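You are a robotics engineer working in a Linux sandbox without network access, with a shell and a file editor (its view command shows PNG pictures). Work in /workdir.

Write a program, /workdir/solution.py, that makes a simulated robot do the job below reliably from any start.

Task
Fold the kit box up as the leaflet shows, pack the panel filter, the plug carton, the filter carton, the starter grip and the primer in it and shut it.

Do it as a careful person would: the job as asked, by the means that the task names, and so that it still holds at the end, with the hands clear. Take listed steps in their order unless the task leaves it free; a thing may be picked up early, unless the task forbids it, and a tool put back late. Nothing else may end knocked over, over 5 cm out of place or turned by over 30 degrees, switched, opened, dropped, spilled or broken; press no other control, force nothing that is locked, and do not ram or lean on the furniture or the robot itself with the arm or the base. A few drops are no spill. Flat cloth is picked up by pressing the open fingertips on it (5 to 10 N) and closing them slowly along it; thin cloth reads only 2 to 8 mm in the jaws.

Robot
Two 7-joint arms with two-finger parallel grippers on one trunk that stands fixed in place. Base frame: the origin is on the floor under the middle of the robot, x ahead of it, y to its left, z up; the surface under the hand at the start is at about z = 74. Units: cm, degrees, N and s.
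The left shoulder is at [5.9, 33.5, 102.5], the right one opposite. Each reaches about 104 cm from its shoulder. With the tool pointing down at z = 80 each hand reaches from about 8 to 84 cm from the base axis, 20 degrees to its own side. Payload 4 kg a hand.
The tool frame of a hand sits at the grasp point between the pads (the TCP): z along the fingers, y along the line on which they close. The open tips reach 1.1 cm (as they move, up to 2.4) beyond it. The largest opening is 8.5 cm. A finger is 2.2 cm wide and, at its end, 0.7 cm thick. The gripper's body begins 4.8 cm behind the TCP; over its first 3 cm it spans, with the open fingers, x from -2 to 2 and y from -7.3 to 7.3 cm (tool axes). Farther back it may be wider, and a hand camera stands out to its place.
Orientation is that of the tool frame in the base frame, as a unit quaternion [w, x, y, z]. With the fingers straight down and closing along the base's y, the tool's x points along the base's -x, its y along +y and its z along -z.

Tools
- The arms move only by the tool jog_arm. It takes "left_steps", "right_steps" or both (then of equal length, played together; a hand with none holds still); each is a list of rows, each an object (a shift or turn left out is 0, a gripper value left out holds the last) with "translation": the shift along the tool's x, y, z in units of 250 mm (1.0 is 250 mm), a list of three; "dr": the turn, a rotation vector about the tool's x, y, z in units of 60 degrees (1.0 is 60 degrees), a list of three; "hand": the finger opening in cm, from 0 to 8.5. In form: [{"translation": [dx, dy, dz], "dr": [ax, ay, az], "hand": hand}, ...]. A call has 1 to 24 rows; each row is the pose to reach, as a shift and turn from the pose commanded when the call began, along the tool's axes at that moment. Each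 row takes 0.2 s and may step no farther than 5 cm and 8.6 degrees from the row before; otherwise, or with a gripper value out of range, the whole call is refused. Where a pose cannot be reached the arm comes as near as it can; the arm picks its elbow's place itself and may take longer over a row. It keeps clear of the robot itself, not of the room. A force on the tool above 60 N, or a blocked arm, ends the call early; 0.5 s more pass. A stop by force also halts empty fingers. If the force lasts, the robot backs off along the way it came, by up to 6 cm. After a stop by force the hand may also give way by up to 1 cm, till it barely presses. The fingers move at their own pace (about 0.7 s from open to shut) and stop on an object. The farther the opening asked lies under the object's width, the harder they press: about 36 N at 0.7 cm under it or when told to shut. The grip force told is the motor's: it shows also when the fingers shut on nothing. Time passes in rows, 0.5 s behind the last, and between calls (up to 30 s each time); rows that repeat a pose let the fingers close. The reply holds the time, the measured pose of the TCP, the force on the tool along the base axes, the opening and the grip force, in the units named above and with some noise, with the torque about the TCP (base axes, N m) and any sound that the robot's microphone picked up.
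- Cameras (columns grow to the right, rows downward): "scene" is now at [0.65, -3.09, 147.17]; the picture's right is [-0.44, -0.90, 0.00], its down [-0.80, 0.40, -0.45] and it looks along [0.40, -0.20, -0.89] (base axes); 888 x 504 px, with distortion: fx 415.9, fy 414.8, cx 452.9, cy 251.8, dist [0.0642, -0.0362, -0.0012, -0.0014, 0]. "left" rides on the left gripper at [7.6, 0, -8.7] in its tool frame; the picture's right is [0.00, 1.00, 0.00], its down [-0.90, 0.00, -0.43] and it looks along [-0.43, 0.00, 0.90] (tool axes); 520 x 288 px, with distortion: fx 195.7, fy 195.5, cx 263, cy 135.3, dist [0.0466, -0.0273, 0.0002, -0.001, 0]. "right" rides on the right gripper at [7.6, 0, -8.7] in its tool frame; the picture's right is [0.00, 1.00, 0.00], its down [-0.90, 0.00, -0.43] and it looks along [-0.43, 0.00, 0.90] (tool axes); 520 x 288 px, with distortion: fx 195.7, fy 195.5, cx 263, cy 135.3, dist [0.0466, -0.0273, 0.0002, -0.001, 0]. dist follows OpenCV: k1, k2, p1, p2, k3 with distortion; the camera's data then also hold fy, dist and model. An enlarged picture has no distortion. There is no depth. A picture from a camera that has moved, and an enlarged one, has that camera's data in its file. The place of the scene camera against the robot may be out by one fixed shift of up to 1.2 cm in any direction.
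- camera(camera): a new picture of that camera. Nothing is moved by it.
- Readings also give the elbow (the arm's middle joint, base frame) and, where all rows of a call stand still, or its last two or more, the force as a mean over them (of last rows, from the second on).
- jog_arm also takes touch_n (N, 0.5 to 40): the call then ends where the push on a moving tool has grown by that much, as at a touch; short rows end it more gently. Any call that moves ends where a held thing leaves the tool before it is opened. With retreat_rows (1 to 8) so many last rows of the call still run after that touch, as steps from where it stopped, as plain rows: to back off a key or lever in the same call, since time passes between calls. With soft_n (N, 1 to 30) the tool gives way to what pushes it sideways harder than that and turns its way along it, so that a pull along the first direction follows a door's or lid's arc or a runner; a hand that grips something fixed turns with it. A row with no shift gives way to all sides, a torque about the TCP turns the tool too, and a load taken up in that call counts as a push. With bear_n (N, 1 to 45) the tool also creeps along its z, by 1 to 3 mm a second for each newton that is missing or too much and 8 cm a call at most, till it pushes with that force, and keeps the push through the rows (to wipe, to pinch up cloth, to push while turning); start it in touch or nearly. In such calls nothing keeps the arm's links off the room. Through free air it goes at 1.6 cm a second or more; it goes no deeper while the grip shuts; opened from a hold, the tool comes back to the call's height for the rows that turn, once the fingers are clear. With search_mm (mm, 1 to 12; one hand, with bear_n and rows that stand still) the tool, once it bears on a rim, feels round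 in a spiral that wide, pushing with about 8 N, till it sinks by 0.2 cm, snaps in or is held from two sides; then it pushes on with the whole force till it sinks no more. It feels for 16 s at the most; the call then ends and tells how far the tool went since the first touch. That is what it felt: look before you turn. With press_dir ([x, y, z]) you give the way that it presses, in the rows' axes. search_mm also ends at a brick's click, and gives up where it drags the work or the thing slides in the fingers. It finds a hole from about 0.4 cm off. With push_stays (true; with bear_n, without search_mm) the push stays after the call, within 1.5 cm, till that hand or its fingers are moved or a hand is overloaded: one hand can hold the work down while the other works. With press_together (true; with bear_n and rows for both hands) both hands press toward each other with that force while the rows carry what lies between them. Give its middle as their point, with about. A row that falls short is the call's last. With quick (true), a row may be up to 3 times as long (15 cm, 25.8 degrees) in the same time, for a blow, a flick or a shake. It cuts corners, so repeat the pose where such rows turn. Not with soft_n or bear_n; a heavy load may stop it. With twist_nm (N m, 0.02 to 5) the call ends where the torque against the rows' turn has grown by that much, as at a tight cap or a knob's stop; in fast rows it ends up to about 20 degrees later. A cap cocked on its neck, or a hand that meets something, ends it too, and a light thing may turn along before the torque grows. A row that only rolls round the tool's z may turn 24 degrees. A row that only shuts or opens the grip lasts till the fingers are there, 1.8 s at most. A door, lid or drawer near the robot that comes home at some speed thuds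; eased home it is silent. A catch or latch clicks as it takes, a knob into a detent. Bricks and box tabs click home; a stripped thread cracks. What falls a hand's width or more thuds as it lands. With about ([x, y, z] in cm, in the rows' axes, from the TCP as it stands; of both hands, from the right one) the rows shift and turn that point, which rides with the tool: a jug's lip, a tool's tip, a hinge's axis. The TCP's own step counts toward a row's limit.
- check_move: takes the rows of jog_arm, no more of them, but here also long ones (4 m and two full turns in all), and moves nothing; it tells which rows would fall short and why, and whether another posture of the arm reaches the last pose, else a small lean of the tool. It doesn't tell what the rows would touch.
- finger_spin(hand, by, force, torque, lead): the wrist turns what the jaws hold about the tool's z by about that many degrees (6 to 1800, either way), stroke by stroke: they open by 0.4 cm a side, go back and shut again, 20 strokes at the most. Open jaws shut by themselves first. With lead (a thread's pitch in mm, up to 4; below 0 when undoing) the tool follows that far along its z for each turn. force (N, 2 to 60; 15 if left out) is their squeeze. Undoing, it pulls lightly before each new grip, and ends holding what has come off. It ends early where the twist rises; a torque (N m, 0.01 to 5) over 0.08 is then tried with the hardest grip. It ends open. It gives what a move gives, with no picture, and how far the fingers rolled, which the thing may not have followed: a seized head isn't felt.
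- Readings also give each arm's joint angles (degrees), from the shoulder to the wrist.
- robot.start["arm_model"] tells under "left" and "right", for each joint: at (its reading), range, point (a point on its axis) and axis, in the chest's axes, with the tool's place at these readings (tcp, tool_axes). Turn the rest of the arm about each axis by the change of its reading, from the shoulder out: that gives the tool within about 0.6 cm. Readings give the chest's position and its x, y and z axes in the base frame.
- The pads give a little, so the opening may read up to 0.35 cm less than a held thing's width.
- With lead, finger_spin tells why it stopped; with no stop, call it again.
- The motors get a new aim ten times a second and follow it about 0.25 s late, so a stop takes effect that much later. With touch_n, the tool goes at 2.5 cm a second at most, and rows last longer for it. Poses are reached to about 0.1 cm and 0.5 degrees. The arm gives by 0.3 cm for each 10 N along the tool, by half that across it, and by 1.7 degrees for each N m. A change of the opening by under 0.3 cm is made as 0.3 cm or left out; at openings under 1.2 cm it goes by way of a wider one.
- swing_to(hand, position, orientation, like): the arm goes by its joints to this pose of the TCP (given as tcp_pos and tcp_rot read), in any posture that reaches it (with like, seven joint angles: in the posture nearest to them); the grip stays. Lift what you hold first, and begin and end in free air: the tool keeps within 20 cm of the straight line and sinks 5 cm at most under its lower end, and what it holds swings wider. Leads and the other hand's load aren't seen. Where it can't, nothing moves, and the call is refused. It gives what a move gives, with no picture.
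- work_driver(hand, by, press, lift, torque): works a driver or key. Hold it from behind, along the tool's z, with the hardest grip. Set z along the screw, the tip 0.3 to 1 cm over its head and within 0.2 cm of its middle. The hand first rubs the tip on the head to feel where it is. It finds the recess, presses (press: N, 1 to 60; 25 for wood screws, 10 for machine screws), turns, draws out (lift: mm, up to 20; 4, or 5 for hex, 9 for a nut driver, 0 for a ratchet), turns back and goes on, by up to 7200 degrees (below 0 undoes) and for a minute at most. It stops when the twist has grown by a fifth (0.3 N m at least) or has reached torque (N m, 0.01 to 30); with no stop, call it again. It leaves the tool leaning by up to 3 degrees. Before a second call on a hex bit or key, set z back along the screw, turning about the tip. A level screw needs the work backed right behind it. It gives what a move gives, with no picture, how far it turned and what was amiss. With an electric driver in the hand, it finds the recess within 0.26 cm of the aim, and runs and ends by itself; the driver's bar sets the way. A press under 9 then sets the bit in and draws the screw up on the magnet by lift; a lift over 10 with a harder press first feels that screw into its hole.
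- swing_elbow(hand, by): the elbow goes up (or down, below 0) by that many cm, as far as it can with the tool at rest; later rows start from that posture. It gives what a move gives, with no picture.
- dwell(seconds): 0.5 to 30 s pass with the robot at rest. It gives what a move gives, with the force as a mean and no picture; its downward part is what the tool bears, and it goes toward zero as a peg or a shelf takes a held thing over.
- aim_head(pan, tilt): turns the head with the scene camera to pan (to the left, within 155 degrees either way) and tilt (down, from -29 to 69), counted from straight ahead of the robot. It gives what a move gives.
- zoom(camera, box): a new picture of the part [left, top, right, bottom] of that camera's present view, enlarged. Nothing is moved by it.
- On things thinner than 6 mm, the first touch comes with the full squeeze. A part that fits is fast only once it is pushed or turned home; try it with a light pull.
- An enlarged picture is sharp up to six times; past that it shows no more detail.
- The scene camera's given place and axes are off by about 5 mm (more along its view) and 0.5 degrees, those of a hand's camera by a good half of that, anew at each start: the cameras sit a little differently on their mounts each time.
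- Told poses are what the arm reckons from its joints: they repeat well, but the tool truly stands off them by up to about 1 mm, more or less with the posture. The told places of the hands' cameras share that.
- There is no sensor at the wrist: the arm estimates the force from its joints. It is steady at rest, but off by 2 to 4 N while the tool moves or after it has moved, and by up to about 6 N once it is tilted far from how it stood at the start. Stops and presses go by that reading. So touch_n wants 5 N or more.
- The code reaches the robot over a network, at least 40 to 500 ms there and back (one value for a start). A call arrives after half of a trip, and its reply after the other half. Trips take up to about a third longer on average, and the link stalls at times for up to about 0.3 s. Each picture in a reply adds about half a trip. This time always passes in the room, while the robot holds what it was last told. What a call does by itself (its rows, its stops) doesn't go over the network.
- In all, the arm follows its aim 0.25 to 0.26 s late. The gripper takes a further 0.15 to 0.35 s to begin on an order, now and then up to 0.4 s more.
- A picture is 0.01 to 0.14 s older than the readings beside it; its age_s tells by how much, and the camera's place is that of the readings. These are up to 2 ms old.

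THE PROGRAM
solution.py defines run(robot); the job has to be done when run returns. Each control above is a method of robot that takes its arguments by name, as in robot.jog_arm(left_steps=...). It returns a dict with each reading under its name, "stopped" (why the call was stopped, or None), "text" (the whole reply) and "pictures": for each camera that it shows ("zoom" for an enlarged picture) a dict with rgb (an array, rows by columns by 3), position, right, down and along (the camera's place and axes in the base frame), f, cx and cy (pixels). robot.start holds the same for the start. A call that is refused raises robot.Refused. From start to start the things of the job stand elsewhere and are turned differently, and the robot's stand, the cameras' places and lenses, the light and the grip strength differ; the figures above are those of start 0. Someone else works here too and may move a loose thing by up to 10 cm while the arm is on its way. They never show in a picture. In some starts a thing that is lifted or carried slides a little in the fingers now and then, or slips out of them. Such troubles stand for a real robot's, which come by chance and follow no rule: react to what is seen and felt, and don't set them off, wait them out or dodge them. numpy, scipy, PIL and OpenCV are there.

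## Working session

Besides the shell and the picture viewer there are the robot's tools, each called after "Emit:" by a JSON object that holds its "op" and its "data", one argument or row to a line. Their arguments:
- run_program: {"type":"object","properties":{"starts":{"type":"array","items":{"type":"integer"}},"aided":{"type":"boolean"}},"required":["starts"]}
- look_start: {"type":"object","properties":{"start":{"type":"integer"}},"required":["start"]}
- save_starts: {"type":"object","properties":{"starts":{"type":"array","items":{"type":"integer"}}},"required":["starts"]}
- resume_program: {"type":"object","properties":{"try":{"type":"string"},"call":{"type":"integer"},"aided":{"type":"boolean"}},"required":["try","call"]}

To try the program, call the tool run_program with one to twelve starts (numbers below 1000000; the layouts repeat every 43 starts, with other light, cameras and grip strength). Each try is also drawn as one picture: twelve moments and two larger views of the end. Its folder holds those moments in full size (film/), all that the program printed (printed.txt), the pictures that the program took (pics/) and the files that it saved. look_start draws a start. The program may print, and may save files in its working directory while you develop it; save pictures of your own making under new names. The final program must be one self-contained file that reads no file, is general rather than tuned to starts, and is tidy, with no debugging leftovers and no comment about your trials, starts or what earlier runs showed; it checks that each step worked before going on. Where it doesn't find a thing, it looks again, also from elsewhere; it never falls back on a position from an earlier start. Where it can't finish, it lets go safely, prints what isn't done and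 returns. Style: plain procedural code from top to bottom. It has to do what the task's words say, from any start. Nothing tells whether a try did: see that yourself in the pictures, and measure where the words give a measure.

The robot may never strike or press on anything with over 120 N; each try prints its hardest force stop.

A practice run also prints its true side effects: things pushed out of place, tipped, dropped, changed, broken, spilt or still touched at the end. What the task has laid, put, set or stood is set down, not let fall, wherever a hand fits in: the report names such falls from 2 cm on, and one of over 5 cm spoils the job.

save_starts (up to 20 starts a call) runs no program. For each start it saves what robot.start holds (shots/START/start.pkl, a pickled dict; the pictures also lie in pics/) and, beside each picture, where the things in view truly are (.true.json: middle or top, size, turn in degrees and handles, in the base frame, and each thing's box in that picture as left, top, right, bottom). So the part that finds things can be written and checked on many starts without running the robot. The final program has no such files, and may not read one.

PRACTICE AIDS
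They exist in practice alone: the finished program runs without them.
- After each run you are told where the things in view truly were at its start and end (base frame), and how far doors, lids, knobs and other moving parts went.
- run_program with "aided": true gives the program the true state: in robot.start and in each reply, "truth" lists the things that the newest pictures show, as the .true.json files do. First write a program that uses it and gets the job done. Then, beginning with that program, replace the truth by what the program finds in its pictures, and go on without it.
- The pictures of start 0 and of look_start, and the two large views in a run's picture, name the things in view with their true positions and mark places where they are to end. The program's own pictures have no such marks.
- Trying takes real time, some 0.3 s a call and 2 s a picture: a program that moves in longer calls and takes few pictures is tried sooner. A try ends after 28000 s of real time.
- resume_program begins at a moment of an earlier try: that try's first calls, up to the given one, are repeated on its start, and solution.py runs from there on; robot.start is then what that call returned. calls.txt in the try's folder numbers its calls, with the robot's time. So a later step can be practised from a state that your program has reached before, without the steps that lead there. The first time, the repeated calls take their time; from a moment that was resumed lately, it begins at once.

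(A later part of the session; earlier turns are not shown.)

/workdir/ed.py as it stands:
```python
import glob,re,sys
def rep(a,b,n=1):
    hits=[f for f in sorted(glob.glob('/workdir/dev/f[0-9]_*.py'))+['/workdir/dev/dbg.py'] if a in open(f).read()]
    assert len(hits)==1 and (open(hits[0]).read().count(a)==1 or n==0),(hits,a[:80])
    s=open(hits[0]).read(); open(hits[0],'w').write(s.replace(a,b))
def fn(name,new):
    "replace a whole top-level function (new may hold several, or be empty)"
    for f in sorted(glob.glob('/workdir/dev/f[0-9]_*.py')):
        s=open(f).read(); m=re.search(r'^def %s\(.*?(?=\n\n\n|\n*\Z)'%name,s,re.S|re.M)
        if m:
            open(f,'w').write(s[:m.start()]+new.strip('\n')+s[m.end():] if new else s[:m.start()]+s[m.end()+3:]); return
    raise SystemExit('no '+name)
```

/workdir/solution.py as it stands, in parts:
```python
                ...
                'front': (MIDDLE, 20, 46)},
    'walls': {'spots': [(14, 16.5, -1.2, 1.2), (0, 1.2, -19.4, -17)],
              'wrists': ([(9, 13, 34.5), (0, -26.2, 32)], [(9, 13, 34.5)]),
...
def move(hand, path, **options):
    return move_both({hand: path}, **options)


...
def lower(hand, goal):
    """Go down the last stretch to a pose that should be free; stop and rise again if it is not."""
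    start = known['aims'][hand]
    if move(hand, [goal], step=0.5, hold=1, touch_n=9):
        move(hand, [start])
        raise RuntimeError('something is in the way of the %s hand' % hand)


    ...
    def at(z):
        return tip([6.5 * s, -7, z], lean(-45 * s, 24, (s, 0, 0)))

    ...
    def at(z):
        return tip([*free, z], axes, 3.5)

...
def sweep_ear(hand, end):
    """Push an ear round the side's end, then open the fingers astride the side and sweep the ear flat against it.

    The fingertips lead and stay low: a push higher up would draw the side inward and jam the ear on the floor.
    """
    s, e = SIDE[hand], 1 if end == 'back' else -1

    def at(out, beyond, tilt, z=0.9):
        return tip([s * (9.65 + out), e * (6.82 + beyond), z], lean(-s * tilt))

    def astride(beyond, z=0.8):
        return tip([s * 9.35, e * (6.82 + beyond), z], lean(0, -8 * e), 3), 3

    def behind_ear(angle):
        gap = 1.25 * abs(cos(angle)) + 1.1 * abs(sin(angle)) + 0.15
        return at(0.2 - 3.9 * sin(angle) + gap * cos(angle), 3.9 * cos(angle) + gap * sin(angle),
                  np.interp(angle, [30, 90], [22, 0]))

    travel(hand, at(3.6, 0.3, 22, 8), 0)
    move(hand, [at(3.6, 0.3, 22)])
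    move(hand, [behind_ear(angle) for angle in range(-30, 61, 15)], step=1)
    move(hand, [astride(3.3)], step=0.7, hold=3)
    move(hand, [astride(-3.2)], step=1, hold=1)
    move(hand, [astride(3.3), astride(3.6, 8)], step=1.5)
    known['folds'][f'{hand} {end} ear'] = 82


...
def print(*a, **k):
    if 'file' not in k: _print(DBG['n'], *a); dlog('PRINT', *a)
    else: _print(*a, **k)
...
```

```bash
cd /workdir; python3 - <<'E'
from ed import *
rep("""'walls': {'spots': [(14, 16.5, -1.2, 1.2), (0, 1.2, -19.4, -17)],""",
    """'walls': {'spots': [(9, 14.7, -12.4, 12.4), (14, 16.5, -1.2, 1.2), (0, 1.2, -19.4, -17)],""")
rep("""    move(hand, [at(3.6, 0.3, 22)])
""", """    move(hand, [at(3.6, 0.3, 22, 3.6)])
    lower(hand, at(3.6, 0.3, 22))
""")
E
./mk tries=5; grep -n "lower(hand, at(3.6" solution.py; cat mk; cat sm
```

```text
1499:    lower(hand, at(3.6, 0.3, 22))
#!/usr/bin/env python3
# ./mk final | ./mk [from=RUN_START:CALL:STEP] [stop=N] [tries=N] [with=dev/x.py]
import sys,pickle,glob,base64,py_compile
o=dict(a.split('=') if '=' in a else (a,1) for a in sys.argv[1:])
s=''.join(open(f).read() for f in sorted(glob.glob('/workdir/dev/f[0-9]_*.py')))
if 'final' not in o:
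    d=open('/workdir/dev/dbg.py').read()
    if 'from' in o:
        r,n,k=o['from'].split(':'); st=pickle.load(open(glob.glob(f'/workdir/runs/{r}/**/states.pkl',recursive=True)[0],'rb'))
        kn=pickle.loads(st['snaps'][int(n)]); kn['leaflet']=st['leaflet']
        d=d.replace('RESUME = None',f"RESUME={{'n':{n},'step':{k},'known':pickle.loads(base64.b64decode({base64.b64encode(pickle.dumps(kn))!r}))}}")
    if 'stop' in o: d=d.replace('STOP = None',f"STOP = {o['stop']}")
    if 'tries' in o: d=d.replace('TRIES = 4',f"TRIES = {o['tries']}")
    s+=d+(open(o['with']).read() if 'with' in o else '')
open('/workdir/solution.py','w').write(s); py_compile.compile('/workdir/solution.py',doraise=True)
#!/bin/bash
# short digest of runs: troubles, placements, odd stops
for d in /workdir/runs/$1*; do echo "## $(basename $d)"; grep -E "PRINT|PLACE|TXT|False|missed" $d/log.txt | grep -v "heard: click, click\|force on the tool changed" | cut -c1-170 | sed 's/\.0\b//g; s/; the commanded pose.*//'; done
```

Emit:
{"op": "run_program", "data": {
  "starts": [178,182,183,185,189,191,193,196],
  "aided": true
}}

```text
start 178: the program ran to its end; ended at 980 s after 452 calls; force stops 0; side effects: none; picture: runs/093_start178/film.png
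truly, at the start (base frame, cm): kit box middle [52.3, 0.2, 74.1], turned -94.0 degrees; panel filter middle [47.8, 22.6, 75.0], turned 95.0 degrees; kit box inside top [52.5, 0.2, 74.3], turned -94.0 degrees; plug carton middle [40.5, 37.8, 75.1], turned 4.0 degrees; filter carton middle [60.1, -32.9, 75.1], turned 4.0 degrees; starter grip middle [47.1, -21.7, 74.9], turned -60.0 degrees; primer middle [54.0, 28.0, 75.1], turned 152.0 degrees; kit box right front ear middle [41.7, -11.1, 74.1], turned to -0.0 degrees (shut 90.0, open 0.0); kit box left front ear middle [43.5, 13.0, 74.1], turned to -0.0 degrees (shut 90.0, open 0.0); kit box left side middle [53.2, 12.3, 74.1], turned to 0.0 degrees (shut 90.0, open 0.0); kit box right side middle [51.4, -11.9, 74.1], turned to 0.0 degrees (shut 90.0, open 0.0); kit box left back ear middle [62.7, 11.6, 74.1], turned to 0.0 degrees (shut 90.0, open 0.0); kit box front wall middle [42.7, 0.9, 74.1], turned to -0.0 degrees (shut 90.0, open 0.0); kit box wall top middle [39.9, 1.1, 74.1], turned to -0.0 degrees (shut 90.0, open 0.0); kit box right back ear middle [61.0, -12.6, 74.1], turned to 0.0 degrees (shut 90.0, open 0.0); kit box inner wall middle [37.2, 1.3, 74.1], turned to -0.0 degrees (shut 90.0, open 0.0)
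truly, at the end (base frame, cm): kit box middle [47.5, 10.4, 74.1], turned -78.0 degrees; panel filter middle [45.3, 14.8, 75.3], turned -168.0 degrees; kit box inside top [47.6, 10.4, 74.3], turned -78.0 degrees; plug carton middle [51.9, 7.3, 75.4], turned -79.0 degrees; filter carton middle [47.4, 4.3, 75.4], turned 11.0 degrees; starter grip middle [46.5, 9.2, 75.2], turned -169.0 degrees; primer middle [50.5, 16.0, 75.4], turned 163.0 degrees; kit box left side middle [45.5, 19.8, 76.6], turned to 89.5 degrees (shut 90.0, open 0.0); kit box left lid wing middle [46.1, 19.4, 77.0], turned to 90.2 degrees (shut 90.0, open 0.0); kit box right side middle [49.4, 0.9, 76.6], turned to 89.5 degrees (shut 90.0, open 0.0); kit box right lid wing middle [49.8, 1.4, 77.0], turned to 89.2 degrees (shut 90.0, open 0.0); kit box left front ear middle [39.4, 15.6, 76.6], turned to 89.6 degrees (shut 90.0, open 0.0); kit box right front ear middle [42.1, 2.4, 76.6], turned to 89.6 degrees (shut 90.0, open 0.0); kit box left back ear middle [52.8, 18.5, 76.6], turned to 89.8 degrees (shut 90.0, open 0.0); kit box right back ear middle [55.5, 4.9, 76.6], turned to 89.8 degrees (shut 90.0, open 0.0); kit box wall top middle [40.8, 9.0, 79.1], turned to 74.7 degrees (shut 90.0, open 0.0)
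truly, parts that move: kit box right front ear turns from 90 (shut) to 0 (open) degrees: -0 at the start, -39.6 to 158.1 on the way, 89.6 at the end; kit box left front ear turns from 90 (shut) to 0 (open) degrees: -0 at the start, -36 to 157.6 on the way, 89.6 at the end; kit box left side turns from 90 (shut) to 0 (open) degrees: 0 at the start, 0 to 149.3 on the way, 89.5 at the end; kit box right side turns from 90 (shut) to 0 (open) degrees: 0 at the start, 0 to 150.3 on the way, 89.5 at the end; kit box left back ear turns from 90 (shut) to 0 (open) degrees: 0 at the start, -36 to 154 on the way, 89.8 at the end; kit box front wall turns from 90 (shut) to 0 (open) degrees: -0 at the start, -0.1 to 90.7 on the way, 89.6 at the end; kit box wall top turns from 90 (shut) to 0 (open) degrees: -0 at the start, -0 to 80.1 on the way, 74.7 at the end; kit box right back ear turns from 90 (shut) to 0 (open) degrees: 0 at the start, -39.5 to 154.7 on the way, 89.8 at the end
452 The kit box is folded, packed and shut.
452 end t=977

start 182: the program ran to its end; ended at 845 s after 418 calls; force stops 0; side effects: none; picture: runs/093_start182/film.png
truly, at the start (base frame, cm): kit box middle [48.0, 0.8, 74.1], turned -106.0 degrees; panel filter middle [47.4, 31.4, 75.0], turned 40.0 degrees; kit box inside top [48.2, 0.8, 74.3], turned -106.0 degrees; plug carton middle [33.7, 25.1, 75.1], turned -148.0 degrees; filter carton middle [34.2, -16.8, 75.1], turned -175.0 degrees; starter grip middle [41.3, -28.7, 74.9], turned -166.0 degrees; primer middle [73.4, 16.4, 75.1], turned 166.0 degrees; kit box left front ear middle [41.9, 15.1, 74.1], turned to -0.0 degrees (shut 90.0, open 0.0); kit box right back ear middle [54.0, -13.4, 74.1], turned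 to 0.0 degrees (shut 90.0, open 0.0); kit box left side middle [51.3, 12.5, 74.1], turned to 0.0 degrees (shut 90.0, open 0.0); kit box right side middle [44.7, -10.8, 74.1], turned to 0.0 degrees (shut 90.0, open 0.0); kit box right lid wing middle [63.3, -15.0, 74.1], turned to 0.0 degrees (shut 90.0, open 0.0); kit box left back ear middle [60.5, 9.9, 74.1], turned to 0.0 degrees (shut 90.0, open 0.0); kit box right front ear middle [35.4, -8.2, 74.1], turned to -0.0 degrees (shut 90.0, open 0.0); kit box back wall middle [57.3, -1.8, 74.1], turned to -0.0 degrees (shut 90.0, open 0.0); kit box front wall middle [38.8, 3.4, 74.1], turned to -0.0 degrees (shut 90.0, open 0.0)
truly, at the end (base frame, cm): kit box middle [44.3, -2.1, 74.1], turned -102.0 degrees; kit box inside top [44.5, -2.1, 74.3], turned -102.0 degrees; kit box right side middle [42.4, -11.6, 76.6], turned to 89.5 degrees (shut 90.0, open 0.0); kit box right lid wing middle [43.0, -11.2, 77.0], turned to 89.4 degrees (shut 90.0, open 0.0); kit box left side middle [46.3, 7.4, 76.6], turned to 89.5 degrees (shut 90.0, open 0.0); kit box left lid wing middle [46.6, 6.8, 77.0], turned to 90.0 degrees (shut 90.0, open 0.0); kit box right front ear middle [36.3, -7.3, 76.6], turned to 89.6 degrees (shut 90.0, open 0.0); kit box right back ear middle [49.7, -10.2, 76.6], turned to 89.8 degrees (shut 90.0, open 0.0); kit box left back ear middle [52.4, 3.3, 76.6], turned to 89.8 degrees (shut 90.0, open 0.0); kit box wall top middle [37.6, -0.7, 79.1], turned to 74.7 degrees (shut 90.0, open 0.0); kit box lid middle [45.0, -2.2, 78.8], turned to 94.2 degrees (shut 90.0, open 0.0); kit box inner wall middle [38.0, -0.8, 76.8], turned to 104.2 degrees (shut 90.0, open 0.0); kit box front wall middle [37.3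, -0.7, 76.6], turned to 89.6 degrees (shut 90.0, open 0.0); kit box lid flap middle [38.4, -0.9, 76.6], turned to 85.5 degrees (shut 90.0, open 0.0); kit box back wall middle [51.5, -3.5, 76.6], turned to 87.5 degrees (shut 90.0, open 0.0)
truly, parts that move: kit box left front ear turns from 90 (shut) to 0 (open) degrees: -0 at the start, -39.7 to 158.3 on the way, 89.6 at the end; kit box right back ear turns from 90 (shut) to 0 (open) degrees: 0 at the start, -42.6 to 156.1 on the way, 89.8 at the end; kit box left side turns from 90 (shut) to 0 (open) degrees: 0 at the start, 0 to 150.3 on the way, 89.5 at the end; kit box right side turns from 90 (shut) to 0 (open) degrees: 0 at the start, 0 to 151.1 on the way, 89.5 at the end; kit box right lid wing turns from 90 (shut) to 0 (open) degrees: 0 at the start, 0 to 171.1 on the way, 89.4 at the end; kit box left back ear turns from 90 (shut) to 0 (open) degrees: 0 at the start, -39.6 to 157 on the way, 89.8 at the end; kit box right front ear turns from 90 (shut) to 0 (open) degrees: -0 at the start, -42.7 to 157.1 on the way, 89.6 at the end; kit box back wall turns from 90 (shut) to 0 (open) degrees: -0 at the start, -0 to 90.5 on the way, 87.5 at the end
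418 The kit box is folded, packed and shut.
418 end t=843

start 183: the program ran to its end; ended at 821 s after 403 calls; force stops 0; side effects: none; picture: runs/093_start183/film.png
truly, at the start (base frame, cm): kit box middle [57.2, 14.4, 74.1], turned -78.0 degrees; panel filter middle [43.2, 51.1, 75.0], turned -118.0 degrees; kit box inside top [57.4, 14.4, 74.3], turned -78.0 degrees; plug carton middle [35.0, 41.7, 75.1], turned 157.0 degrees; filter carton middle [44.0, -8.6, 75.1], turned 18.0 degrees; starter grip middle [56.5, -10.0, 74.9], turned -42.0 degrees; primer middle [42.9, 30.7, 75.1], turned 154.0 degrees; kit box right front ear middle [50.2, 0.5, 74.1], turned to -0.0 degrees (shut 90.0, open 0.0); kit box inner wall middle [42.4, 11.2, 74.1], turned to -0.0 degrees (shut 90.0, open 0.0); kit box wall top middle [45.1, 11.8, 74.1], turned to -0.0 degrees (shut 90.0, open 0.0); kit box front wall middle [47.8, 12.4, 74.1], turned to -0.0 degrees (shut 90.0, open 0.0); kit box right side middle [59.7, 2.6, 74.1], turned to 0.0 degrees (shut 90.0, open 0.0); kit box left front ear middle [45.1, 24.2, 74.1], turned to -0.0 degrees (shut 90.0, open 0.0); kit box left side middle [54.6, 26.2, 74.1], turned to 0.0 degrees (shut 90.0, open 0.0); kit box left back ear middle [64.0, 28.2, 74.1], turned to 0.0 degrees (shut 90.0, open 0.0); kit box right back ear middle [69.1, 4.6, 74.1], turned to 0.0 degrees (shut 90.0, open 0.0)
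truly, at the end (base frame, cm): kit box middle [45.1, 13.8, 74.1], turned -83.0 degrees; panel filter middle [43.1, 18.8, 75.3], turned 7.0 degrees; kit box inside top [45.3, 13.9, 74.3], turned -83.0 degrees; plug carton middle [49.3, 10.6, 75.4], turned 98.0 degrees; filter carton middle [44.5, 8.0, 75.4], turned 7.0 degrees; starter grip middle [44.0, 13.0, 75.2], turned 7.0 degrees; primer middle [48.5, 19.4, 75.4], turned 162.0 degrees; kit box left side middle [43.9, 23.4, 76.6], turned to 89.6 degrees (shut 90.0, open 0.0); kit box left lid wing middle [44.4, 23.1, 77.0], turned to 89.0 degrees (shut 90.0, open 0.0); kit box right side middle [46.4, 4.3, 76.6], turned to 89.6 degrees (shut 90.0, open 0.0); kit box right lid wing middle [46.8, 4.8, 77.0], turned to 89.8 degrees (shut 90.0, open 0.0); kit box right front ear middle [39.2, 6.3, 76.6], turned to 89.6 degrees (shut 90.0, open 0.0); kit box left front ear middle [37.5, 19.6, 76.6], turned to 89.6 degrees (shut 90.0, open 0.0); kit box left back ear middle [51.0, 21.6, 76.6], turned to 89.8 degrees (shut 90.0, open 0.0); kit box right back ear middle [52.8, 7.9, 76.6], turned to 89.8 degrees (shut 90.0, open 0.0); kit box wall top middle [38.4, 13.0, 79.1], turned to 76.6 degrees (shut 90.0, open 0.0)
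truly, parts that move: kit box right front ear turns from 90 (shut) to 0 (open) degrees: -0 at the start, -40.5 to 155.1 on the way, 89.6 at the end; kit box inner wall turns from 90 (shut) to 0 (open) degrees: -0 at the start, -0 to 142 on the way, 102.3 at the end; kit box wall top turns from 90 (shut) to 0 (open) degrees: -0 at the start, -0 to 80.3 on the way, 76.6 at the end; kit box front wall turns from 90 (shut) to 0 (open) degrees: -0 at the start, -0 to 91.4 on the way, 89.6 at the end; kit box right side turns from 90 (shut) to 0 (open) degrees: 0 at the start, 0 to 150.6 on the way, 89.6 at the end; kit box left front ear turns from 90 (shut) to 0 (open) degrees: -0 at the start, -37.5 to 157.6 on the way, 89.6 at the end; kit box left side turns from 90 (shut) to 0 (open) degrees: 0 at the start, 0 to 149.7 on the way, 89.6 at the end; kit box left back ear turns from 90 (shut) to 0 (open) degrees: 0 at the start, -37.5 to 157.5 on the way, 89.8 at the end
403 The kit box is folded, packed and shut.
403 end t=819

start 185: the program ran to its end; ended at 1002 s after 505 calls; force stops 0; side effects: none; picture: runs/093_start185/film.png
truly, at the start (base frame, cm): kit box middle [56.0, -5.2, 74.1], turned -66.0 degrees; panel filter middle [34.1, 18.8, 75.0], turned -38.0 degrees; kit box inside top [56.1, -5.1, 74.3], turned -66.0 degrees; plug carton middle [35.8, 8.9, 75.1], turned 156.0 degrees; filter carton middle [44.6, -36.6, 75.1], turned 49.0 degrees; starter grip middle [33.1, -16.8, 74.9], turned -129.0 degrees; primer middle [49.6, 20.1, 75.1], turned -178.0 degrees; kit box right front ear middle [52.1, -20.3, 74.1], turned to -0.0 degrees (shut 90.0, open 0.0); kit box left back ear middle [59.8, 9.7, 74.1], turned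 to 0.0 degrees (shut 90.0, open 0.0); kit box left side middle [51.0, 5.8, 74.1], turned to 0.0 degrees (shut 90.0, open 0.0); kit box right side middle [61.0, -16.3, 74.1], turned to 0.0 degrees (shut 90.0, open 0.0); kit box wall top middle [44.7, -10.3, 74.1], turned to -0.0 degrees (shut 90.0, open 0.0); kit box inner wall middle [42.2, -11.4, 74.1], turned to -0.0 degrees (shut 90.0, open 0.0); kit box front wall middle [47.2, -9.2, 74.1], turned to -0.0 degrees (shut 90.0, open 0.0); kit box left lid wing middle [68.8, 12.7, 74.1], turned to 0.0 degrees (shut 90.0, open 0.0); kit box left front ear middle [42.1, 1.8, 74.1], turned to -0.0 degrees (shut 90.0, open 0.0)
truly, at the end (base frame, cm): kit box middle [44.4, 2.2, 74.1], turned -79.0 degrees; panel filter middle [42.2, 6.9, 75.3], turned 11.0 degrees; kit box inside top [44.6, 2.3, 74.3], turned -79.0 degrees; plug carton middle [48.9, -0.7, 75.4], turned 102.0 degrees; filter carton middle [44.1, -3.7, 75.4], turned 12.0 degrees; starter grip middle [43.3, 1.1, 75.2], turned -169.0 degrees; primer middle [47.9, 7.9, 75.5], turned -165.0 degrees; kit box left side middle [42.5, 11.7, 76.6], turned to 89.5 degrees (shut 90.0, open 0.0); kit box left lid wing middle [43.1, 11.2, 77.0], turned to 95.0 degrees (shut 90.0, open 0.0); kit box right side middle [46.3, -7.3, 76.6], turned to 89.5 degrees (shut 90.0, open 0.0); kit box right lid wing middle [46.7, -6.7, 77.0], turned to 89.8 degrees (shut 90.0, open 0.0); kit box left front ear middle [36.4, 7.5, 76.6], turned to 89.6 degrees (shut 90.0, open 0.0); kit box left back ear middle [49.7, 10.4, 76.6], turned to 89.8 degrees (shut 90.0, open 0.0); kit box right back ear middle [52.5, -3.2, 76.6], turned to 89.8 degrees (shut 90.0, open 0.0); kit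 box wall top middle [37.7, 0.9, 79.1], turned to 74.5 degrees (shut 90.0, open 0.0); kit box lid middle [45.1, 2.4, 78.8], turned to 94.2 degrees (shut 90.0, open 0.0)
truly, parts that move: kit box right front ear turns from 90 (shut) to 0 (open) degrees: -0 at the start, -36.3 to 157.7 on the way, 89.6 at the end; kit box left back ear turns from 90 (shut) to 0 (open) degrees: 0 at the start, -35.9 to 155.6 on the way, 89.8 at the end; kit box left side turns from 90 (shut) to 0 (open) degrees: 0 at the start, 0 to 149.3 on the way, 89.5 at the end; kit box right side turns from 90 (shut) to 0 (open) degrees: 0 at the start, 0 to 149.4 on the way, 89.5 at the end; kit box wall top turns from 90 (shut) to 0 (open) degrees: -0 at the start, -9.5 to 79.7 on the way, 74.5 at the end; kit box inner wall turns from 90 (shut) to 0 (open) degrees: -0 at the start, -0 to 144.6 on the way, 104.4 at the end; kit box front wall turns from 90 (shut) to 0 (open) degrees: -0 at the start, -0.1 to 90.6 on the way, 89.7 at the end; kit box left lid wing turns from 90 (shut) to 0 (open) degrees: 0 at the start, 0 to 172 on the way, 95 at the end
442 Trouble on the way to pack the primer: the primer slipped out of the hand.
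505 The kit box is folded, packed and shut.
505 end t=999

start 189: the program ran to its end; ended at 885 s after 421 calls; force stops 0; side effects: none; picture: runs/093_start189/film.png
truly, at the start (base frame, cm): kit box middle [53.1, 10.1, 74.1], turned -109.0 degrees; panel filter middle [38.3, -9.4, 75.0], turned -29.0 degrees; kit box inside top [53.3, 10.1, 74.3], turned -109.0 degrees; plug carton middle [72.1, 25.9, 75.1], turned -93.0 degrees; filter carton middle [54.0, -25.7, 75.1], turned -153.0 degrees; starter grip middle [48.9, -11.8, 74.9], turned -92.0 degrees; primer middle [57.8, 31.8, 75.1], turned -180.0 degrees; kit box wall top middle [41.4, 14.1, 74.1], turned to -0.0 degrees (shut 90.0, open 0.0); kit box inner wall middle [38.8, 14.9, 74.1], turned to -0.0 degrees (shut 90.0, open 0.0); kit box front wall middle [44.0, 13.2, 74.1], turned to -0.0 degrees (shut 90.0, open 0.0); kit box left front ear middle [47.8, 24.7, 74.1], turned to -0.0 degrees (shut 90.0, open 0.0); kit box right side middle [49.3, -1.4, 74.1], turned to 0.0 degrees (shut 90.0, open 0.0); kit box left side middle [57.0, 21.6, 74.1], turned to 0.0 degrees (shut 90.0, open 0.0); kit box right front ear middle [40.0, 1.8, 74.1], turned to -0.0 degrees (shut 90.0, open 0.0); kit box right back ear middle [58.3, -4.4, 74.1], turned to 0.0 degrees (shut 90.0, open 0.0); kit box back wall middle [62.3, 7.0, 74.1], turned to -0.0 degrees (shut 90.0, open 0.0)
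truly, at the end (base frame, cm): kit box middle [45.3, 8.2, 74.1], turned -84.0 degrees; panel filter middle [43.4, 13.0, 75.3], turned 6.0 degrees; kit box inside top [45.4, 8.2, 74.3], turned -84.0 degrees; plug carton middle [49.1, 5.1, 75.4], turned -84.0 degrees; filter carton middle [44.3, 2.2, 75.4], turned -173.0 degrees; starter grip middle [43.9, 7.1, 75.2], turned -174.0 degrees; primer middle [48.7, 13.6, 75.4], turned -175.0 degrees; kit box left side middle [44.2, 17.8, 76.6], turned to 89.6 degrees (shut 90.0, open 0.0); kit box right side middle [46.3, -1.4, 76.6], turned to 89.6 degrees (shut 90.0, open 0.0); kit box left lid wing middle [44.7, 17.4, 77.0], turned to 89.2 degrees (shut 90.0, open 0.0); kit box right lid wing middle [46.7, -0.9, 77.0], turned to 89.6 degrees (shut 90.0, open 0.0); kit box right front ear middle [39.2, 0.7, 76.6], turned to 89.6 degrees (shut 90.0, open 0.0); kit box left front ear middle [37.7, 14.1, 76.6], turned to 89.6 degrees (shut 90.0, open 0.0); kit box left back ear middle [51.3, 15.8, 76.6], turned to 89.7 degrees (shut 90.0, open 0.0); kit box right back ear middle [52.8, 2.0, 76.6], turned to 89.8 degrees (shut 90.0, open 0.0); kit box wall top middle [38.5, 7.4, 79.1], turned to 74.4 degrees (shut 90.0, open 0.0)
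truly, parts that move: kit box wall top turns from 90 (shut) to 0 (open) degrees: -0 at the start, -0 to 79.7 on the way, 74.4 at the end; kit box inner wall turns from 90 (shut) to 0 (open) degrees: -0 at the start, -0 to 145.8 on the way, 104.5 at the end; kit box front wall turns from 90 (shut) to 0 (open) degrees: -0 at the start, -0.1 to 90.6 on the way, 89.7 at the end; kit box left front ear turns from 90 (shut) to 0 (open) degrees: -0 at the start, -34 to 157.4 on the way, 89.6 at the end; kit box right side turns from 90 (shut) to 0 (open) degrees: 0 at the start, 0 to 150.7 on the way, 89.6 at the end; kit box left side turns from 90 (shut) to 0 (open) degrees: 0 at the start, 0 to 148.8 on the way, 89.6 at the end; kit box right front ear turns from 90 (shut) to 0 (open) degrees: -0 at the start, -41.3 to 156.8 on the way, 89.6 at the end; kit box right back ear turns from 90 (shut) to 0 (open) degrees: 0 at the start, -41.2 to 156.8 on the way, 89.8 at the end
421 The kit box is folded, packed and shut.
421 end t=882

start 191: the program ran to its end; ended at 809 s after 407 calls; force stops 0; side effects: none; picture: runs/093_start191/film.png
truly, at the start (base frame, cm): kit box middle [56.7, 12.8, 74.1], turned -88.0 degrees; panel filter middle [32.8, 31.7, 75.0], turned 42.0 degrees; kit box inside top [56.8, 12.8, 74.3], turned -88.0 degrees; plug carton middle [31.1, 9.1, 75.1], turned 122.0 degrees; filter carton middle [32.8, -25.8, 75.1], turned 113.0 degrees; starter grip middle [56.0, -10.6, 74.9], turned 66.0 degrees; primer middle [61.6, 37.0, 75.1], turned -90.0 degrees; kit box left side middle [56.3, 24.9, 74.1], turned to 0.0 degrees (shut 90.0, open 0.0); kit box left front ear middle [46.6, 24.7, 74.1], turned to -0.0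 degrees (shut 90.0, open 0.0); kit box left back ear middle [65.9, 25.2, 74.1], turned to 0.0 degrees (shut 90.0, open 0.0); kit box right front ear middle [47.3, 0.5, 74.1], turned to -0.0 degrees (shut 90.0, open 0.0); kit box right side middle [57.0, 0.7, 74.1], turned to 0.0 degrees (shut 90.0, open 0.0); leaflet middle [74.1, -31.0, 87.3], turned -96.0 degrees; kit box front wall middle [47.0, 12.6, 74.1], turned to -0.0 degrees (shut 90.0, open 0.0); kit box wall top middle [44.2, 12.5, 74.1], turned to -0.0 degrees (shut 90.0, open 0.0); kit box inner wall middle [41.5, 12.4, 74.1], turned to -0.0 degrees (shut 90.0, open 0.0)
truly, at the end (base frame, cm): kit box middle [45.2, 14.0, 74.1], turned -83.0 degrees; panel filter middle [43.4, 18.7, 75.3], turned 7.0 degrees; kit box inside top [45.4, 14.0, 74.3], turned -83.0 degrees; plug carton middle [49.4, 10.8, 75.4], turned 97.0 degrees; filter carton middle [44.5, 8.1, 75.4], turned 7.0 degrees; starter grip middle [44.1, 12.9, 75.2], turned 6.0 degrees; primer middle [48.8, 19.4, 75.4], turned -84.0 degrees; kit box left side middle [44.1, 23.6, 76.6], turned to 89.5 degrees (shut 90.0, open 0.0); kit box left lid wing middle [44.6, 23.1, 77.0], turned to 90.2 degrees (shut 90.0, open 0.0); kit box right side middle [46.4, 4.4, 76.6], turned to 89.5 degrees (shut 90.0, open 0.0); kit box right lid wing middle [46.8, 4.8, 77.0], turned to 88.9 degrees (shut 90.0, open 0.0); kit box right front ear middle [39.3, 6.4, 76.6], turned to 89.6 degrees (shut 90.0, open 0.0); kit box left front ear middle [37.6, 19.8, 76.6], turned to 89.6 degrees (shut 90.0, open 0.0); kit box left back ear middle [51.2, 21.7, 76.6], turned to 89.7 degrees (shut 90.0, open 0.0); kit box right back ear middle [52.9, 7.9, 76.6],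 turned to 89.7 degrees (shut 90.0, open 0.0); kit box wall top middle [38.4, 13.1, 79.1], turned to 76.4 degrees (shut 90.0, open 0.0)
truly, parts that move: kit box left side turns from 90 (shut) to 0 (open) degrees: 0 at the start, 0 to 150.1 on the way, 89.5 at the end; kit box left front ear turns from 90 (shut) to 0 (open) degrees: -0 at the start, -38.8 to 157.4 on the way, 89.6 at the end; kit box left back ear turns from 90 (shut) to 0 (open) degrees: 0 at the start, -38.7 to 156.1 on the way, 89.7 at the end; kit box right front ear turns from 90 (shut) to 0 (open) degrees: -0 at the start, -38.2 to 157 on the way, 89.6 at the end; kit box right side turns from 90 (shut) to 0 (open) degrees: 0 at the start, 0 to 149.9 on the way, 89.5 at the end; kit box front wall turns from 90 (shut) to 0 (open) degrees: -0 at the start, -0.1 to 91.5 on the way, 89.6 at the end; kit box wall top turns from 90 (shut) to 0 (open) degrees: -0 at the start, -0 to 79.7 on the way, 76.4 at the end; kit box inner wall turns from 90 (shut) to 0 (open) degrees: -0 at the start, -0 to 144.8 on the way, 102.5 at the end
407 The kit box is folded, packed and shut.
407 end t=807

start 193: the program ran to its end; ended at 918 s after 423 calls; force stops 0; side effects: none; picture: runs/093_start193/film.png
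truly, at the start (base frame, cm): kit box middle [59.1, -1.6, 74.1], turned -84.0 degrees; panel filter middle [53.7, 25.7, 75.0], turned 40.0 degrees; kit box inside top [59.2, -1.6, 74.3], turned -84.0 degrees; plug carton middle [40.0, 33.4, 75.1], turned -102.0 degrees; filter carton middle [62.3, -25.0, 75.1], turned -154.0 degrees; starter grip middle [41.6, -36.2, 74.9], turned -108.0 degrees; primer middle [37.0, 7.9, 75.1], turned 61.0 degrees; kit box right front ear middle [50.6, -14.6, 74.1], turned to -0.0 degrees (shut 90.0, open 0.0); kit box right side middle [60.3, -13.7, 74.1], turned to 0.0 degrees (shut 90.0, open 0.0); kit box left front ear middle [48.1, 9.4, 74.1], turned to -0.0 degrees (shut 90.0, open 0.0); kit box wall top middle [46.7, -2.9, 74.1], turned to -0.0 degrees (shut 90.0, open 0.0); kit box front wall middle [49.5, -2.6, 74.1], turned to -0.0 degrees (shut 90.0, open 0.0); kit box inner wall middle [44.0, -3.2, 74.1], turned to -0.0 degrees (shut 90.0, open 0.0); kit box left side middle [57.8, 10.4, 74.1], turned to 0.0 degrees (shut 90.0, open 0.0); kit box right back ear middle [69.8, -12.7, 74.1], turned to 0.0 degrees (shut 90.0, open 0.0); kit box left back ear middle [67.4, 11.4, 74.1], turned to 0.0 degrees (shut 90.0, open 0.0)
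truly, at the end (base frame, cm): kit box middle [44.3, -6.1, 74.1], turned -78.0 degrees; panel filter middle [42.1, -1.5, 75.3], turned 12.0 degrees; kit box inside top [44.5, -6.1, 74.3], turned -78.0 degrees; plug carton middle [48.7, -9.0, 75.4], turned -78.0 degrees; filter carton middle [44.2, -12.0, 75.4], turned -168.0 degrees; starter grip middle [43.2, -7.2, 75.2], turned -168.0 degrees; primer middle [47.4, -0.4, 75.4], turned -177.0 degrees; kit box left side middle [42.4, 3.4, 76.6], turned to 89.6 degrees (shut 90.0, open 0.0); kit box left lid wing middle [42.9, 3.0, 77.0], turned to 90.2 degrees (shut 90.0, open 0.0); kit box right side middle [46.3, -15.6, 76.6], turned to 89.6 degrees (shut 90.0, open 0.0); kit box right lid wing middle [46.7, -15.0, 77.0], turned to 90.2 degrees (shut 90.0, open 0.0); kit box left front ear middle [36.3, -0.9, 76.6], turned to 89.6 degrees (shut 90.0, open 0.0); kit box left back ear middle [49.6, 2.1, 76.6], turned to 89.8 degrees (shut 90.0, open 0.0); kit box right back ear middle [52.4, -11.5, 76.6], turned to 89.8 degrees (shut 90.0, open 0.0); kit box wall top middle [37.6, -7.5, 79.1], turned to 74.5 degrees (shut 90.0, open 0.0); kit box lid middle [45.0, -6.0, 78.8], turned to 94.3 degrees (shut 90.0, open 0.0)
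truly, parts that move: kit box right front ear turns from 90 (shut) to 0 (open) degrees: -0 at the start, -35 to 156.7 on the way, 89.6 at the end; kit box right side turns from 90 (shut) to 0 (open) degrees: 0 at the start, 0 to 149.1 on the way, 89.6 at the end; kit box left front ear turns from 90 (shut) to 0 (open) degrees: -0 at the start, -34.6 to 158.5 on the way, 89.6 at the end; kit box wall top turns from 90 (shut) to 0 (open) degrees: -0 at the start, -0 to 79.6 on the way, 74.5 at the end; kit box front wall turns from 90 (shut) to 0 (open) degrees: -0 at the start, -0.1 to 90.9 on the way, 89.7 at the end; kit box inner wall turns from 90 (shut) to 0 (open) degrees: -0 at the start, -0 to 145.7 on the way, 104.3 at the end; kit box left side turns from 90 (shut) to 0 (open) degrees: 0 at the start, 0 to 149 on the way, 89.6 at the end; kit box right back ear turns from 90 (shut) to 0 (open) degrees: 0 at the start, -34.9 to 154.9 on the way, 89.8 at the end
309 Trouble on the way to pack the plug carton: the plug carton slipped out of the hand.
423 The kit box is folded, packed and shut.
423 end t=915

start 196: the program ran to its end; ended at 881 s after 431 calls; force stops 0; side effects: none; picture: runs/093_start196/film.png
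truly, at the start (base frame, cm): kit box middle [44.9, -6.4, 74.1], turned -90.0 degrees; panel filter middle [25.0, 10.6, 75.0], turned -55.0 degrees; kit box inside top [45.1, -6.4, 74.3], turned -90.0 degrees; plug carton middle [61.4, 18.5, 75.1], turned -29.0 degrees; filter carton middle [47.5, -27.6, 75.1], turned -145.0 degrees; starter grip middle [35.4, -29.0, 74.9], turned -172.0 degrees; primer middle [24.5, 27.8, 75.1], turned 161.0 degrees; kit box right back ear middle [54.6, -18.4, 74.1], turned to 0.0 degrees (shut 90.0, open 0.0); kit box right side middle [45.0, -18.5, 74.1], turned to 0.0 degrees (shut 90.0, open 0.0); kit box right lid wing middle [64.0, -17.4, 74.1], turned to 0.0 degrees (shut 90.0, open 0.0); kit box back wall middle [54.6, -6.4, 74.1], turned to -0.0 degrees (shut 90.0, open 0.0); kit box right front ear middle [35.2, -18.5, 74.1], turned to -0.0 degrees (shut 90.0, open 0.0); kit box left back ear middle [54.5, 5.7, 74.1], turned to 0.0 degrees (shut 90.0, open 0.0); kit box left side middle [44.9, 5.7, 74.1], turned to 0.0 degrees (shut 90.0, open 0.0); kit box lid middle [63.7, -6.3, 74.1], turned to -0.0 degrees (shut 90.0, open 0.0); kit box front wall middle [35.3, -6.4, 74.1], turned to -0.0 degrees (shut 90.0, open 0.0)
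truly, at the end (base frame, cm): kit box middle [44.3, 5.9, 74.1], turned -77.0 degrees; panel filter middle [41.9, 10.3, 75.3], turned 13.0 degrees; kit box inside top [44.5, 5.9, 74.3], turned -77.0 degrees; plug carton middle [48.9, 3.0, 75.4], turned -77.0 degrees; filter carton middle [44.4, -0.1, 75.4], turned -167.0 degrees; starter grip middle [43.3, 4.7, 75.2], turned -168.0 degrees; primer middle [47.2, 11.6, 75.4], turned 176.0 degrees; kit box left side middle [42.2, 15.3, 76.6], turned to 89.6 degrees (shut 90.0, open 0.0); kit box left lid wing middle [42.7, 15.0, 77.0], turned to 90.3 degrees (shut 90.0, open 0.0); kit box right side middle [46.5, -3.5, 76.6], turned to 89.6 degrees (shut 90.0, open 0.0); kit box right lid wing middle [46.8, -3.0, 77.0], turned to 89.3 degrees (shut 90.0, open 0.0); kit box right front ear middle [39.2, -2.2, 76.6], turned to 89.6 degrees (shut 90.0, open 0.0); kit box left front ear middle [36.1, 10.9, 76.6], turned to 89.6 degrees (shut 90.0, open 0.0); kit box left back ear middle [49.4, 14.2, 76.6], turned to 89.8 degrees (shut 90.0, open 0.0); kit box right back ear middle [52.5, 0.7, 76.6], turned to 89.8 degrees (shut 90.0, open 0.0); kit box wall top middle [37.6, 4.4, 79.1], turned to 76.7 degrees (shut 90.0, open 0.0)
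truly, parts that move: kit box right back ear turns from 90 (shut) to 0 (open) degrees: 0 at the start, -39.1 to 156.8 on the way, 89.8 at the end; kit box right side turns from 90 (shut) to 0 (open) degrees: 0 at the start, 0 to 150.2 on the way, 89.6 at the end; kit box right lid wing turns from 90 (shut) to 0 (open) degrees: 0 at the start, 0 to 170 on the way, 89.3 at the end; kit box back wall turns from 90 (shut) to 0 (open) degrees: -0 at the start, -0.3 to 90.5 on the way, 86.5 at the end; kit box right front ear turns from 90 (shut) to 0 (open) degrees: -0 at the start, -39.1 to 159.6 on the way, 89.6 at the end; kit box left back ear turns from 90 (shut) to 0 (open) degrees: 0 at the start, -41.7 to 154.2 on the way, 89.8 at the end; kit box left side turns from 90 (shut) to 0 (open) degrees: 0 at the start, 0 to 150.9 on the way, 89.6 at the end; kit box lid turns from 90 (shut) to 0 (open) degrees: -0 at the start, -0.2 to 94.4 on the way, 94.4 at the end
431 The kit box is folded, packed and shut.
431 end t=878
```

```bash
cd /workdir; rm -rf /tmp/dev_bak_ctx13; cp -r dev /tmp/dev_bak_ctx13; ./mk final; awk 'length>120' solution.py | wc -l; wc solution.py; grep -n "truth\|open(\|pickle\|imwrite" solution.py; python3 -c "
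for s in [339,472,1011,2043,366,410,515,623,777,908,1234,4321]: print(s, s%43, end='; ')"; md5sum solution.py; tail -5 solution.py
```

```text
0
 1841 11326 87403 solution.py
339 38; 472 42; 1011 22; 2043 22; 366 22; 410 23; 515 42; 623 21; 777 3; 908 5; 1234 30; 4321 21; 4a38090f43ad9b6a249e1ce9db3184d1  solution.py


def run(robot):
    begin(robot)
    work_through(STEPS)
```

Emit:
{"op": "run_program", "data": {
  "starts": [339,472,366,410,541,608,777,908,1234,4321,702,876]
}}

```text
start 339: the program ran to its end; ended at 865 s after 451 calls; force stops 0; side effects: none; picture: runs/094_start339/film.png
truly, at the start (base frame, cm): kit box middle [56.3, 4.2, 74.1], turned -112.0 degrees; panel filter middle [62.4, 26.2, 75.0], turned -148.0 degrees; kit box inside top [56.4, 4.1, 74.3], turned -112.0 degrees; plug carton middle [44.8, 31.6, 75.1], turned 69.0 degrees; filter carton middle [57.4, -27.5, 75.1], turned 147.0 degrees; starter grip middle [53.5, -17.7, 74.9], turned -42.0 degrees; primer middle [79.0, 28.9, 75.1], turned 7.0 degrees; kit box right side middle [51.7, -7.0, 74.1], turned to 0.0 degrees (shut 90.0, open 0.0); kit box right back ear middle [60.6, -10.6, 74.1], turned to 0.0 degrees (shut 90.0, open 0.0); kit box right front ear middle [42.7, -3.3, 74.1], turned to -0.0 degrees (shut 90.0, open 0.0); kit box left front ear middle [51.8, 19.1, 74.1], turned to -0.0 degrees (shut 90.0, open 0.0); kit box right lid wing middle [69.7, -13.2, 74.1], turned to 0.0 degrees (shut 90.0, open 0.0); kit box back wall middle [65.2, 0.6, 74.1], turned to -0.0 degrees (shut 90.0, open 0.0); kit box front wall middle [47.3, 7.8, 74.1], turned to -0.0 degrees (shut 90.0, open 0.0); kit box left side middle [60.8, 15.4, 74.1],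 turned to 0.0 degrees (shut 90.0, open 0.0); kit box lid middle [73.6, -2.9, 74.1], turned to -0.0 degrees (shut 90.0, open 0.0)
truly, at the end (base frame, cm): kit box middle [51.2, 14.2, 74.1], turned -79.0 degrees; panel filter middle [49.0, 18.8, 75.3], turned -169.0 degrees; kit box inside top [51.4, 14.2, 74.3], turned -79.0 degrees; plug carton middle [55.7, 11.3, 75.4], turned 101.0 degrees; filter carton middle [50.8, 8.2, 75.4], turned -169.0 degrees; starter grip middle [49.8, 13.1, 75.2], turned 12.0 degrees; primer middle [54.4, 19.7, 75.4], turned 75.0 degrees; kit box left side middle [49.4, 23.7, 76.6], turned to 89.4 degrees (shut 90.0, open 0.0); kit box left lid wing middle [49.9, 23.3, 77.1], turned to 89.1 degrees (shut 90.0, open 0.0); kit box right side middle [53.1, 4.7, 76.6], turned to 89.4 degrees (shut 90.0, open 0.0); kit box right lid wing middle [53.5, 5.2, 77.1], turned to 89.1 degrees (shut 90.0, open 0.0); kit box right front ear middle [45.8, 6.3, 76.6], turned to 89.6 degrees (shut 90.0, open 0.0); kit box left back ear middle [56.6, 22.3, 76.6], turned to 89.7 degrees (shut 90.0, open 0.0); kit box right back ear middle [59.3, 8.7, 76.6], turned to 89.7 degrees (shut 90.0, open 0.0); kit box wall top middle [44.5, 12.9, 79.1], turned to 75.3 degrees (shut 90.0, open 0.0); kit box lid middle [51.9, 14.3, 78.9], turned to 93.5 degrees (shut 90.0, open 0.0)
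truly, parts that move: kit box right side turns from 90 (shut) to 0 (open) degrees: 0 at the start, 0 to 148.9 on the way, 89.4 at the end; kit box right back ear turns from 90 (shut) to 0 (open) degrees: 0 at the start, -34.4 to 154.8 on the way, 89.7 at the end; kit box right front ear turns from 90 (shut) to 0 (open) degrees: -0 at the start, -34.5 to 157.8 on the way, 89.6 at the end; kit box left front ear turns from 90 (shut) to 0 (open) degrees: -0 at the start, -28.7 to 158.3 on the way, 89.6 at the end; kit box right lid wing turns from 90 (shut) to 0 (open) degrees: 0 at the start, 0 to 171.4 on the way, 89.1 at the end; kit box back wall turns from 90 (shut) to 0 (open) degrees: -0 at the start, -0.2 to 90.5 on the way, 87.6 at the end; kit box front wall turns from 90 (shut) to 0 (open) degrees: -0 at the start, -0.1 to 91.9 on the way, 89.6 at the end; kit box left side turns from 90 (shut) to 0 (open) degrees: 0 at the start, 0 to 147.4 on the way, 89.4 at the end
The kit box is folded, packed and shut.

start 472: the program ran to its end; ended at 808 s after 421 calls; force stops 0; side effects: none; picture: runs/094_start472/film.png
truly, at the start (base frame, cm): kit box middle [45.9, 0.7, 74.1], turned -118.0 degrees; panel filter middle [55.8, 18.7, 75.0], turned -2.0 degrees; kit box inside top [46.1, 0.6, 74.3], turned -118.0 degrees; plug carton middle [30.7, 21.0, 75.1], turned 179.0 degrees; filter carton middle [47.6, -28.9, 75.1], turned 9.0 degrees; starter grip middle [27.9, -33.9, 74.9], turned 103.0 degrees; primer middle [51.2, 26.3, 75.1], turned -18.0 degrees; kit box right back ear middle [48.6, -14.5, 74.1], turned to 0.0 degrees (shut 90.0, open 0.0); kit box right lid wing middle [57.5, -18.1, 74.1], turned to 0.0 degrees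 (shut 90.0, open 0.0); kit box left side middle [51.7, 11.3, 74.1], turned to 0.0 degrees (shut 90.0, open 0.0); kit box left front ear middle [43.1, 16.0, 74.1], turned to -0.0 degrees (shut 90.0, open 0.0); kit box right side middle [40.2, -10.0, 74.1], turned to 0.0 degrees (shut 90.0, open 0.0); kit box back wall middle [54.4, -3.9, 74.1], turned to -0.0 degrees (shut 90.0, open 0.0); kit box lid middle [62.4, -8.2, 74.1], turned to 0.0 degrees (shut 90.0, open 0.0); kit box left back ear middle [60.1, 6.8, 74.1], turned to 0.0 degrees (shut 90.0, open 0.0); kit box lid flap middle [70.0, -12.3, 74.1], turned to 0.0 degrees (shut 90.0, open 0.0)
truly, at the end (base frame, cm): kit box inside top [44.2, -4.3, 74.3], turned -102.0 degrees; kit box right side middle [42.1, -13.7, 76.6], turned to 89.7 degrees (shut 90.0, open 0.0); kit box right lid wing middle [42.7, -13.4, 76.9], turned to 89.2 degrees (shut 90.0, open 0.0); kit box left side middle [46.0, 5.2, 76.6], turned to 89.7 degrees (shut 90.0, open 0.0); kit box left lid wing middle [46.4, 4.7, 76.9], turned to 89.2 degrees (shut 90.0, open 0.0); kit box right front ear middle [36.0, -9.4, 76.6], turned to 89.6 degrees (shut 90.0, open 0.0); kit box left front ear middle [38.7, 3.8, 76.6], turned to 89.6 degrees (shut 90.0, open 0.0); kit box right back ear middle [49.4, -12.4, 76.6], turned to 89.8 degrees (shut 90.0, open 0.0); kit box left back ear middle [52.2, 1.2, 76.6], turned to 89.8 degrees (shut 90.0, open 0.0); kit box wall top middle [37.4, -2.8, 79.1], turned to 75.1 degrees (shut 90.0, open 0.0); kit box lid middle [44.8, -4.4, 78.7], turned to 95.2 degrees (shut 90.0, open 0.0); kit box inner wall middle [37.7, -2.9, 76.8], turned to 103.8 degrees (shut 90.0, open 0.0); kit box front wall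 middle [37.0, -2.8, 76.6], turned to 89.6 degrees (shut 90.0, open 0.0); kit box lid flap middle [38.2, -3.0, 76.4], turned to 84.5 degrees (shut 90.0, open 0.0); kit box back wall middle [51.2, -5.7, 76.6], turned to 87.6 degrees (shut 90.0, open 0.0)
truly, parts that move: kit box right back ear turns from 90 (shut) to 0 (open) degrees: 0 at the start, -38.1 to 157.7 on the way, 89.8 at the end; kit box right lid wing turns from 90 (shut) to 0 (open) degrees: 0 at the start, 0 to 171 on the way, 89.2 at the end; kit box left side turns from 90 (shut) to 0 (open) degrees: 0 at the start, 0 to 148.9 on the way, 89.7 at the end; kit box left front ear turns from 90 (shut) to 0 (open) degrees: -0 at the start, -34.3 to 156.6 on the way, 89.6 at the end; kit box right side turns from 90 (shut) to 0 (open) degrees: 0 at the start, 0 to 149.9 on the way, 89.7 at the end; kit box back wall turns from 90 (shut) to 0 (open) degrees: -0 at the start, -0 to 90.5 on the way, 87.6 at the end; kit box lid turns from 90 (shut) to 0 (open) degrees: 0 at the start, 0 to 95.2 on the way, 95.2 at the end; kit box left back ear turns from 90 (shut) to 0 (open) degrees: 0 at the start, -34.3 to 155.3 on the way, 89.8 at the end
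The kit box is folded, packed and shut.

start 366: the program ran to its end; ended at 1129 s after 590 calls; force stops 1, the hardest at 79 N; side effects: none; picture: runs/094_start366/film.png
truly, at the start (base frame, cm): kit box middle [59.0, -6.1, 74.1], turned 95.0 degrees; panel filter middle [55.4, 29.9, 75.0], turned -156.0 degrees; kit box inside top [58.9, -6.1, 74.3], turned 95.0 degrees; plug carton middle [34.8, 15.2, 75.1], turned 26.0 degrees; filter carton middle [42.6, -27.6, 75.1], turned 56.0 degrees; starter grip middle [52.6, -28.5, 74.9], turned 95.0 degrees; primer middle [50.5, 22.2, 75.1], turned 140.0 degrees; kit box left back ear middle [50.5, -19.0, 74.1], turned to 0.0 degrees (shut 90.0, open 0.0); kit box left side middle [60.0, -18.2, 74.1], turned to 0.0 degrees (shut 90.0, open 0.0); kit box back wall middle [49.4, -6.9, 74.1], turned to -0.0 degrees (shut 90.0, open 0.0); kit box left lid wing middle [41.0, -18.7, 74.1], turned to 0.0 degrees (shut 90.0, open 0.0); kit box lid middle [40.4, -7.7, 74.1], turned to 0.0 degrees (shut 90.0, open 0.0); kit box left front ear middle [69.7, -17.4, 74.1], turned to -0.0 degrees (shut 90.0, open 0.0); kit box front wall middle [68.6, -5.3, 74.1], turned to -0.0 degrees (shut 90.0, open 0.0); kit box lid flap middle [31.7, -8.4, 74.1], turned to 0.0 degrees (shut 90.0, open 0.0); kit box right back ear middle [48.5, 5.1, 74.1], turned to 0.0 degrees (shut 90.0, open 0.0)
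truly, at the end (base frame, cm): kit box middle [36.3, 5.8, 74.1], turned -110.0 degrees; panel filter middle [35.6, 10.7, 75.3], turned 164.0 degrees; kit box inside top [36.4, 5.8, 74.3], turned -110.0 degrees; plug carton middle [37.8, 0.8, 75.4], turned -119.0 degrees; filter carton middle [31.9, 0.4, 75.4], turned -22.0 degrees; starter grip middle [34.5, 5.0, 75.2], turned -21.0 degrees; primer middle [41.4, 9.6, 75.4], turned 116.0 degrees; kit box left side middle [39.6, 14.9, 76.6], turned to 88.6 degrees (shut 90.0, open 0.0)
truly, parts that move: kit box left back ear turns from 90 (shut) to 0 (open) degrees: 0 at the start, -34.6 to 155.3 on the way, 81 at the end; kit box left side turns from 90 (shut) to 0 (open) degrees: 0 at the start, 0 to 149 on the way, 88.6 at the end; kit box back wall turns from 90 (shut) to 0 (open) degrees: -0 at the start, -0.3 to 90.5 on the way, 4.2 at the end; kit box left lid wing turns from 90 (shut) to 0 (open) degrees: 0 at the start, 0 to 171 on the way, 85.4 at the end; kit box lid turns from 90 (shut) to 0 (open) degrees: 0 at the start, 0 to 90.1 on the way, 21 at the end; kit box left front ear turns from 90 (shut) to 0 (open) degrees: -0 at the start, -34.6 to 156.8 on the way, 89.6 at the end; kit box front wall turns from 90 (shut) to 0 (open) degrees: -0 at the start, -0.1 to 90.6 on the way, 89.6 at the end; kit box lid flap turns from 90 (shut) to 0 (open) degrees: 0 at the start, 0 to 46 on the way, 23.3 at the end
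Trouble on the way to shut the lid: the lid does not stay shut.
Trouble on the way to shut the lid: stopped in row 10 (right hand): the force on the tool passed its limit at 79 N (the readings are from after the stop); the commanded pose is now the measured one.
Trouble on the way to shut the lid: the lid does not stay shut.
Trouble on the way to shut the lid: the lid does not stay shut.
Trouble on the way to shut the lid: a pose is out of reach.
Not done: shut the lid.

start 410: the program ran to its end; ended at 998 s after 462 calls; force stops 0; side effects: none; picture: runs/094_start410/film.png
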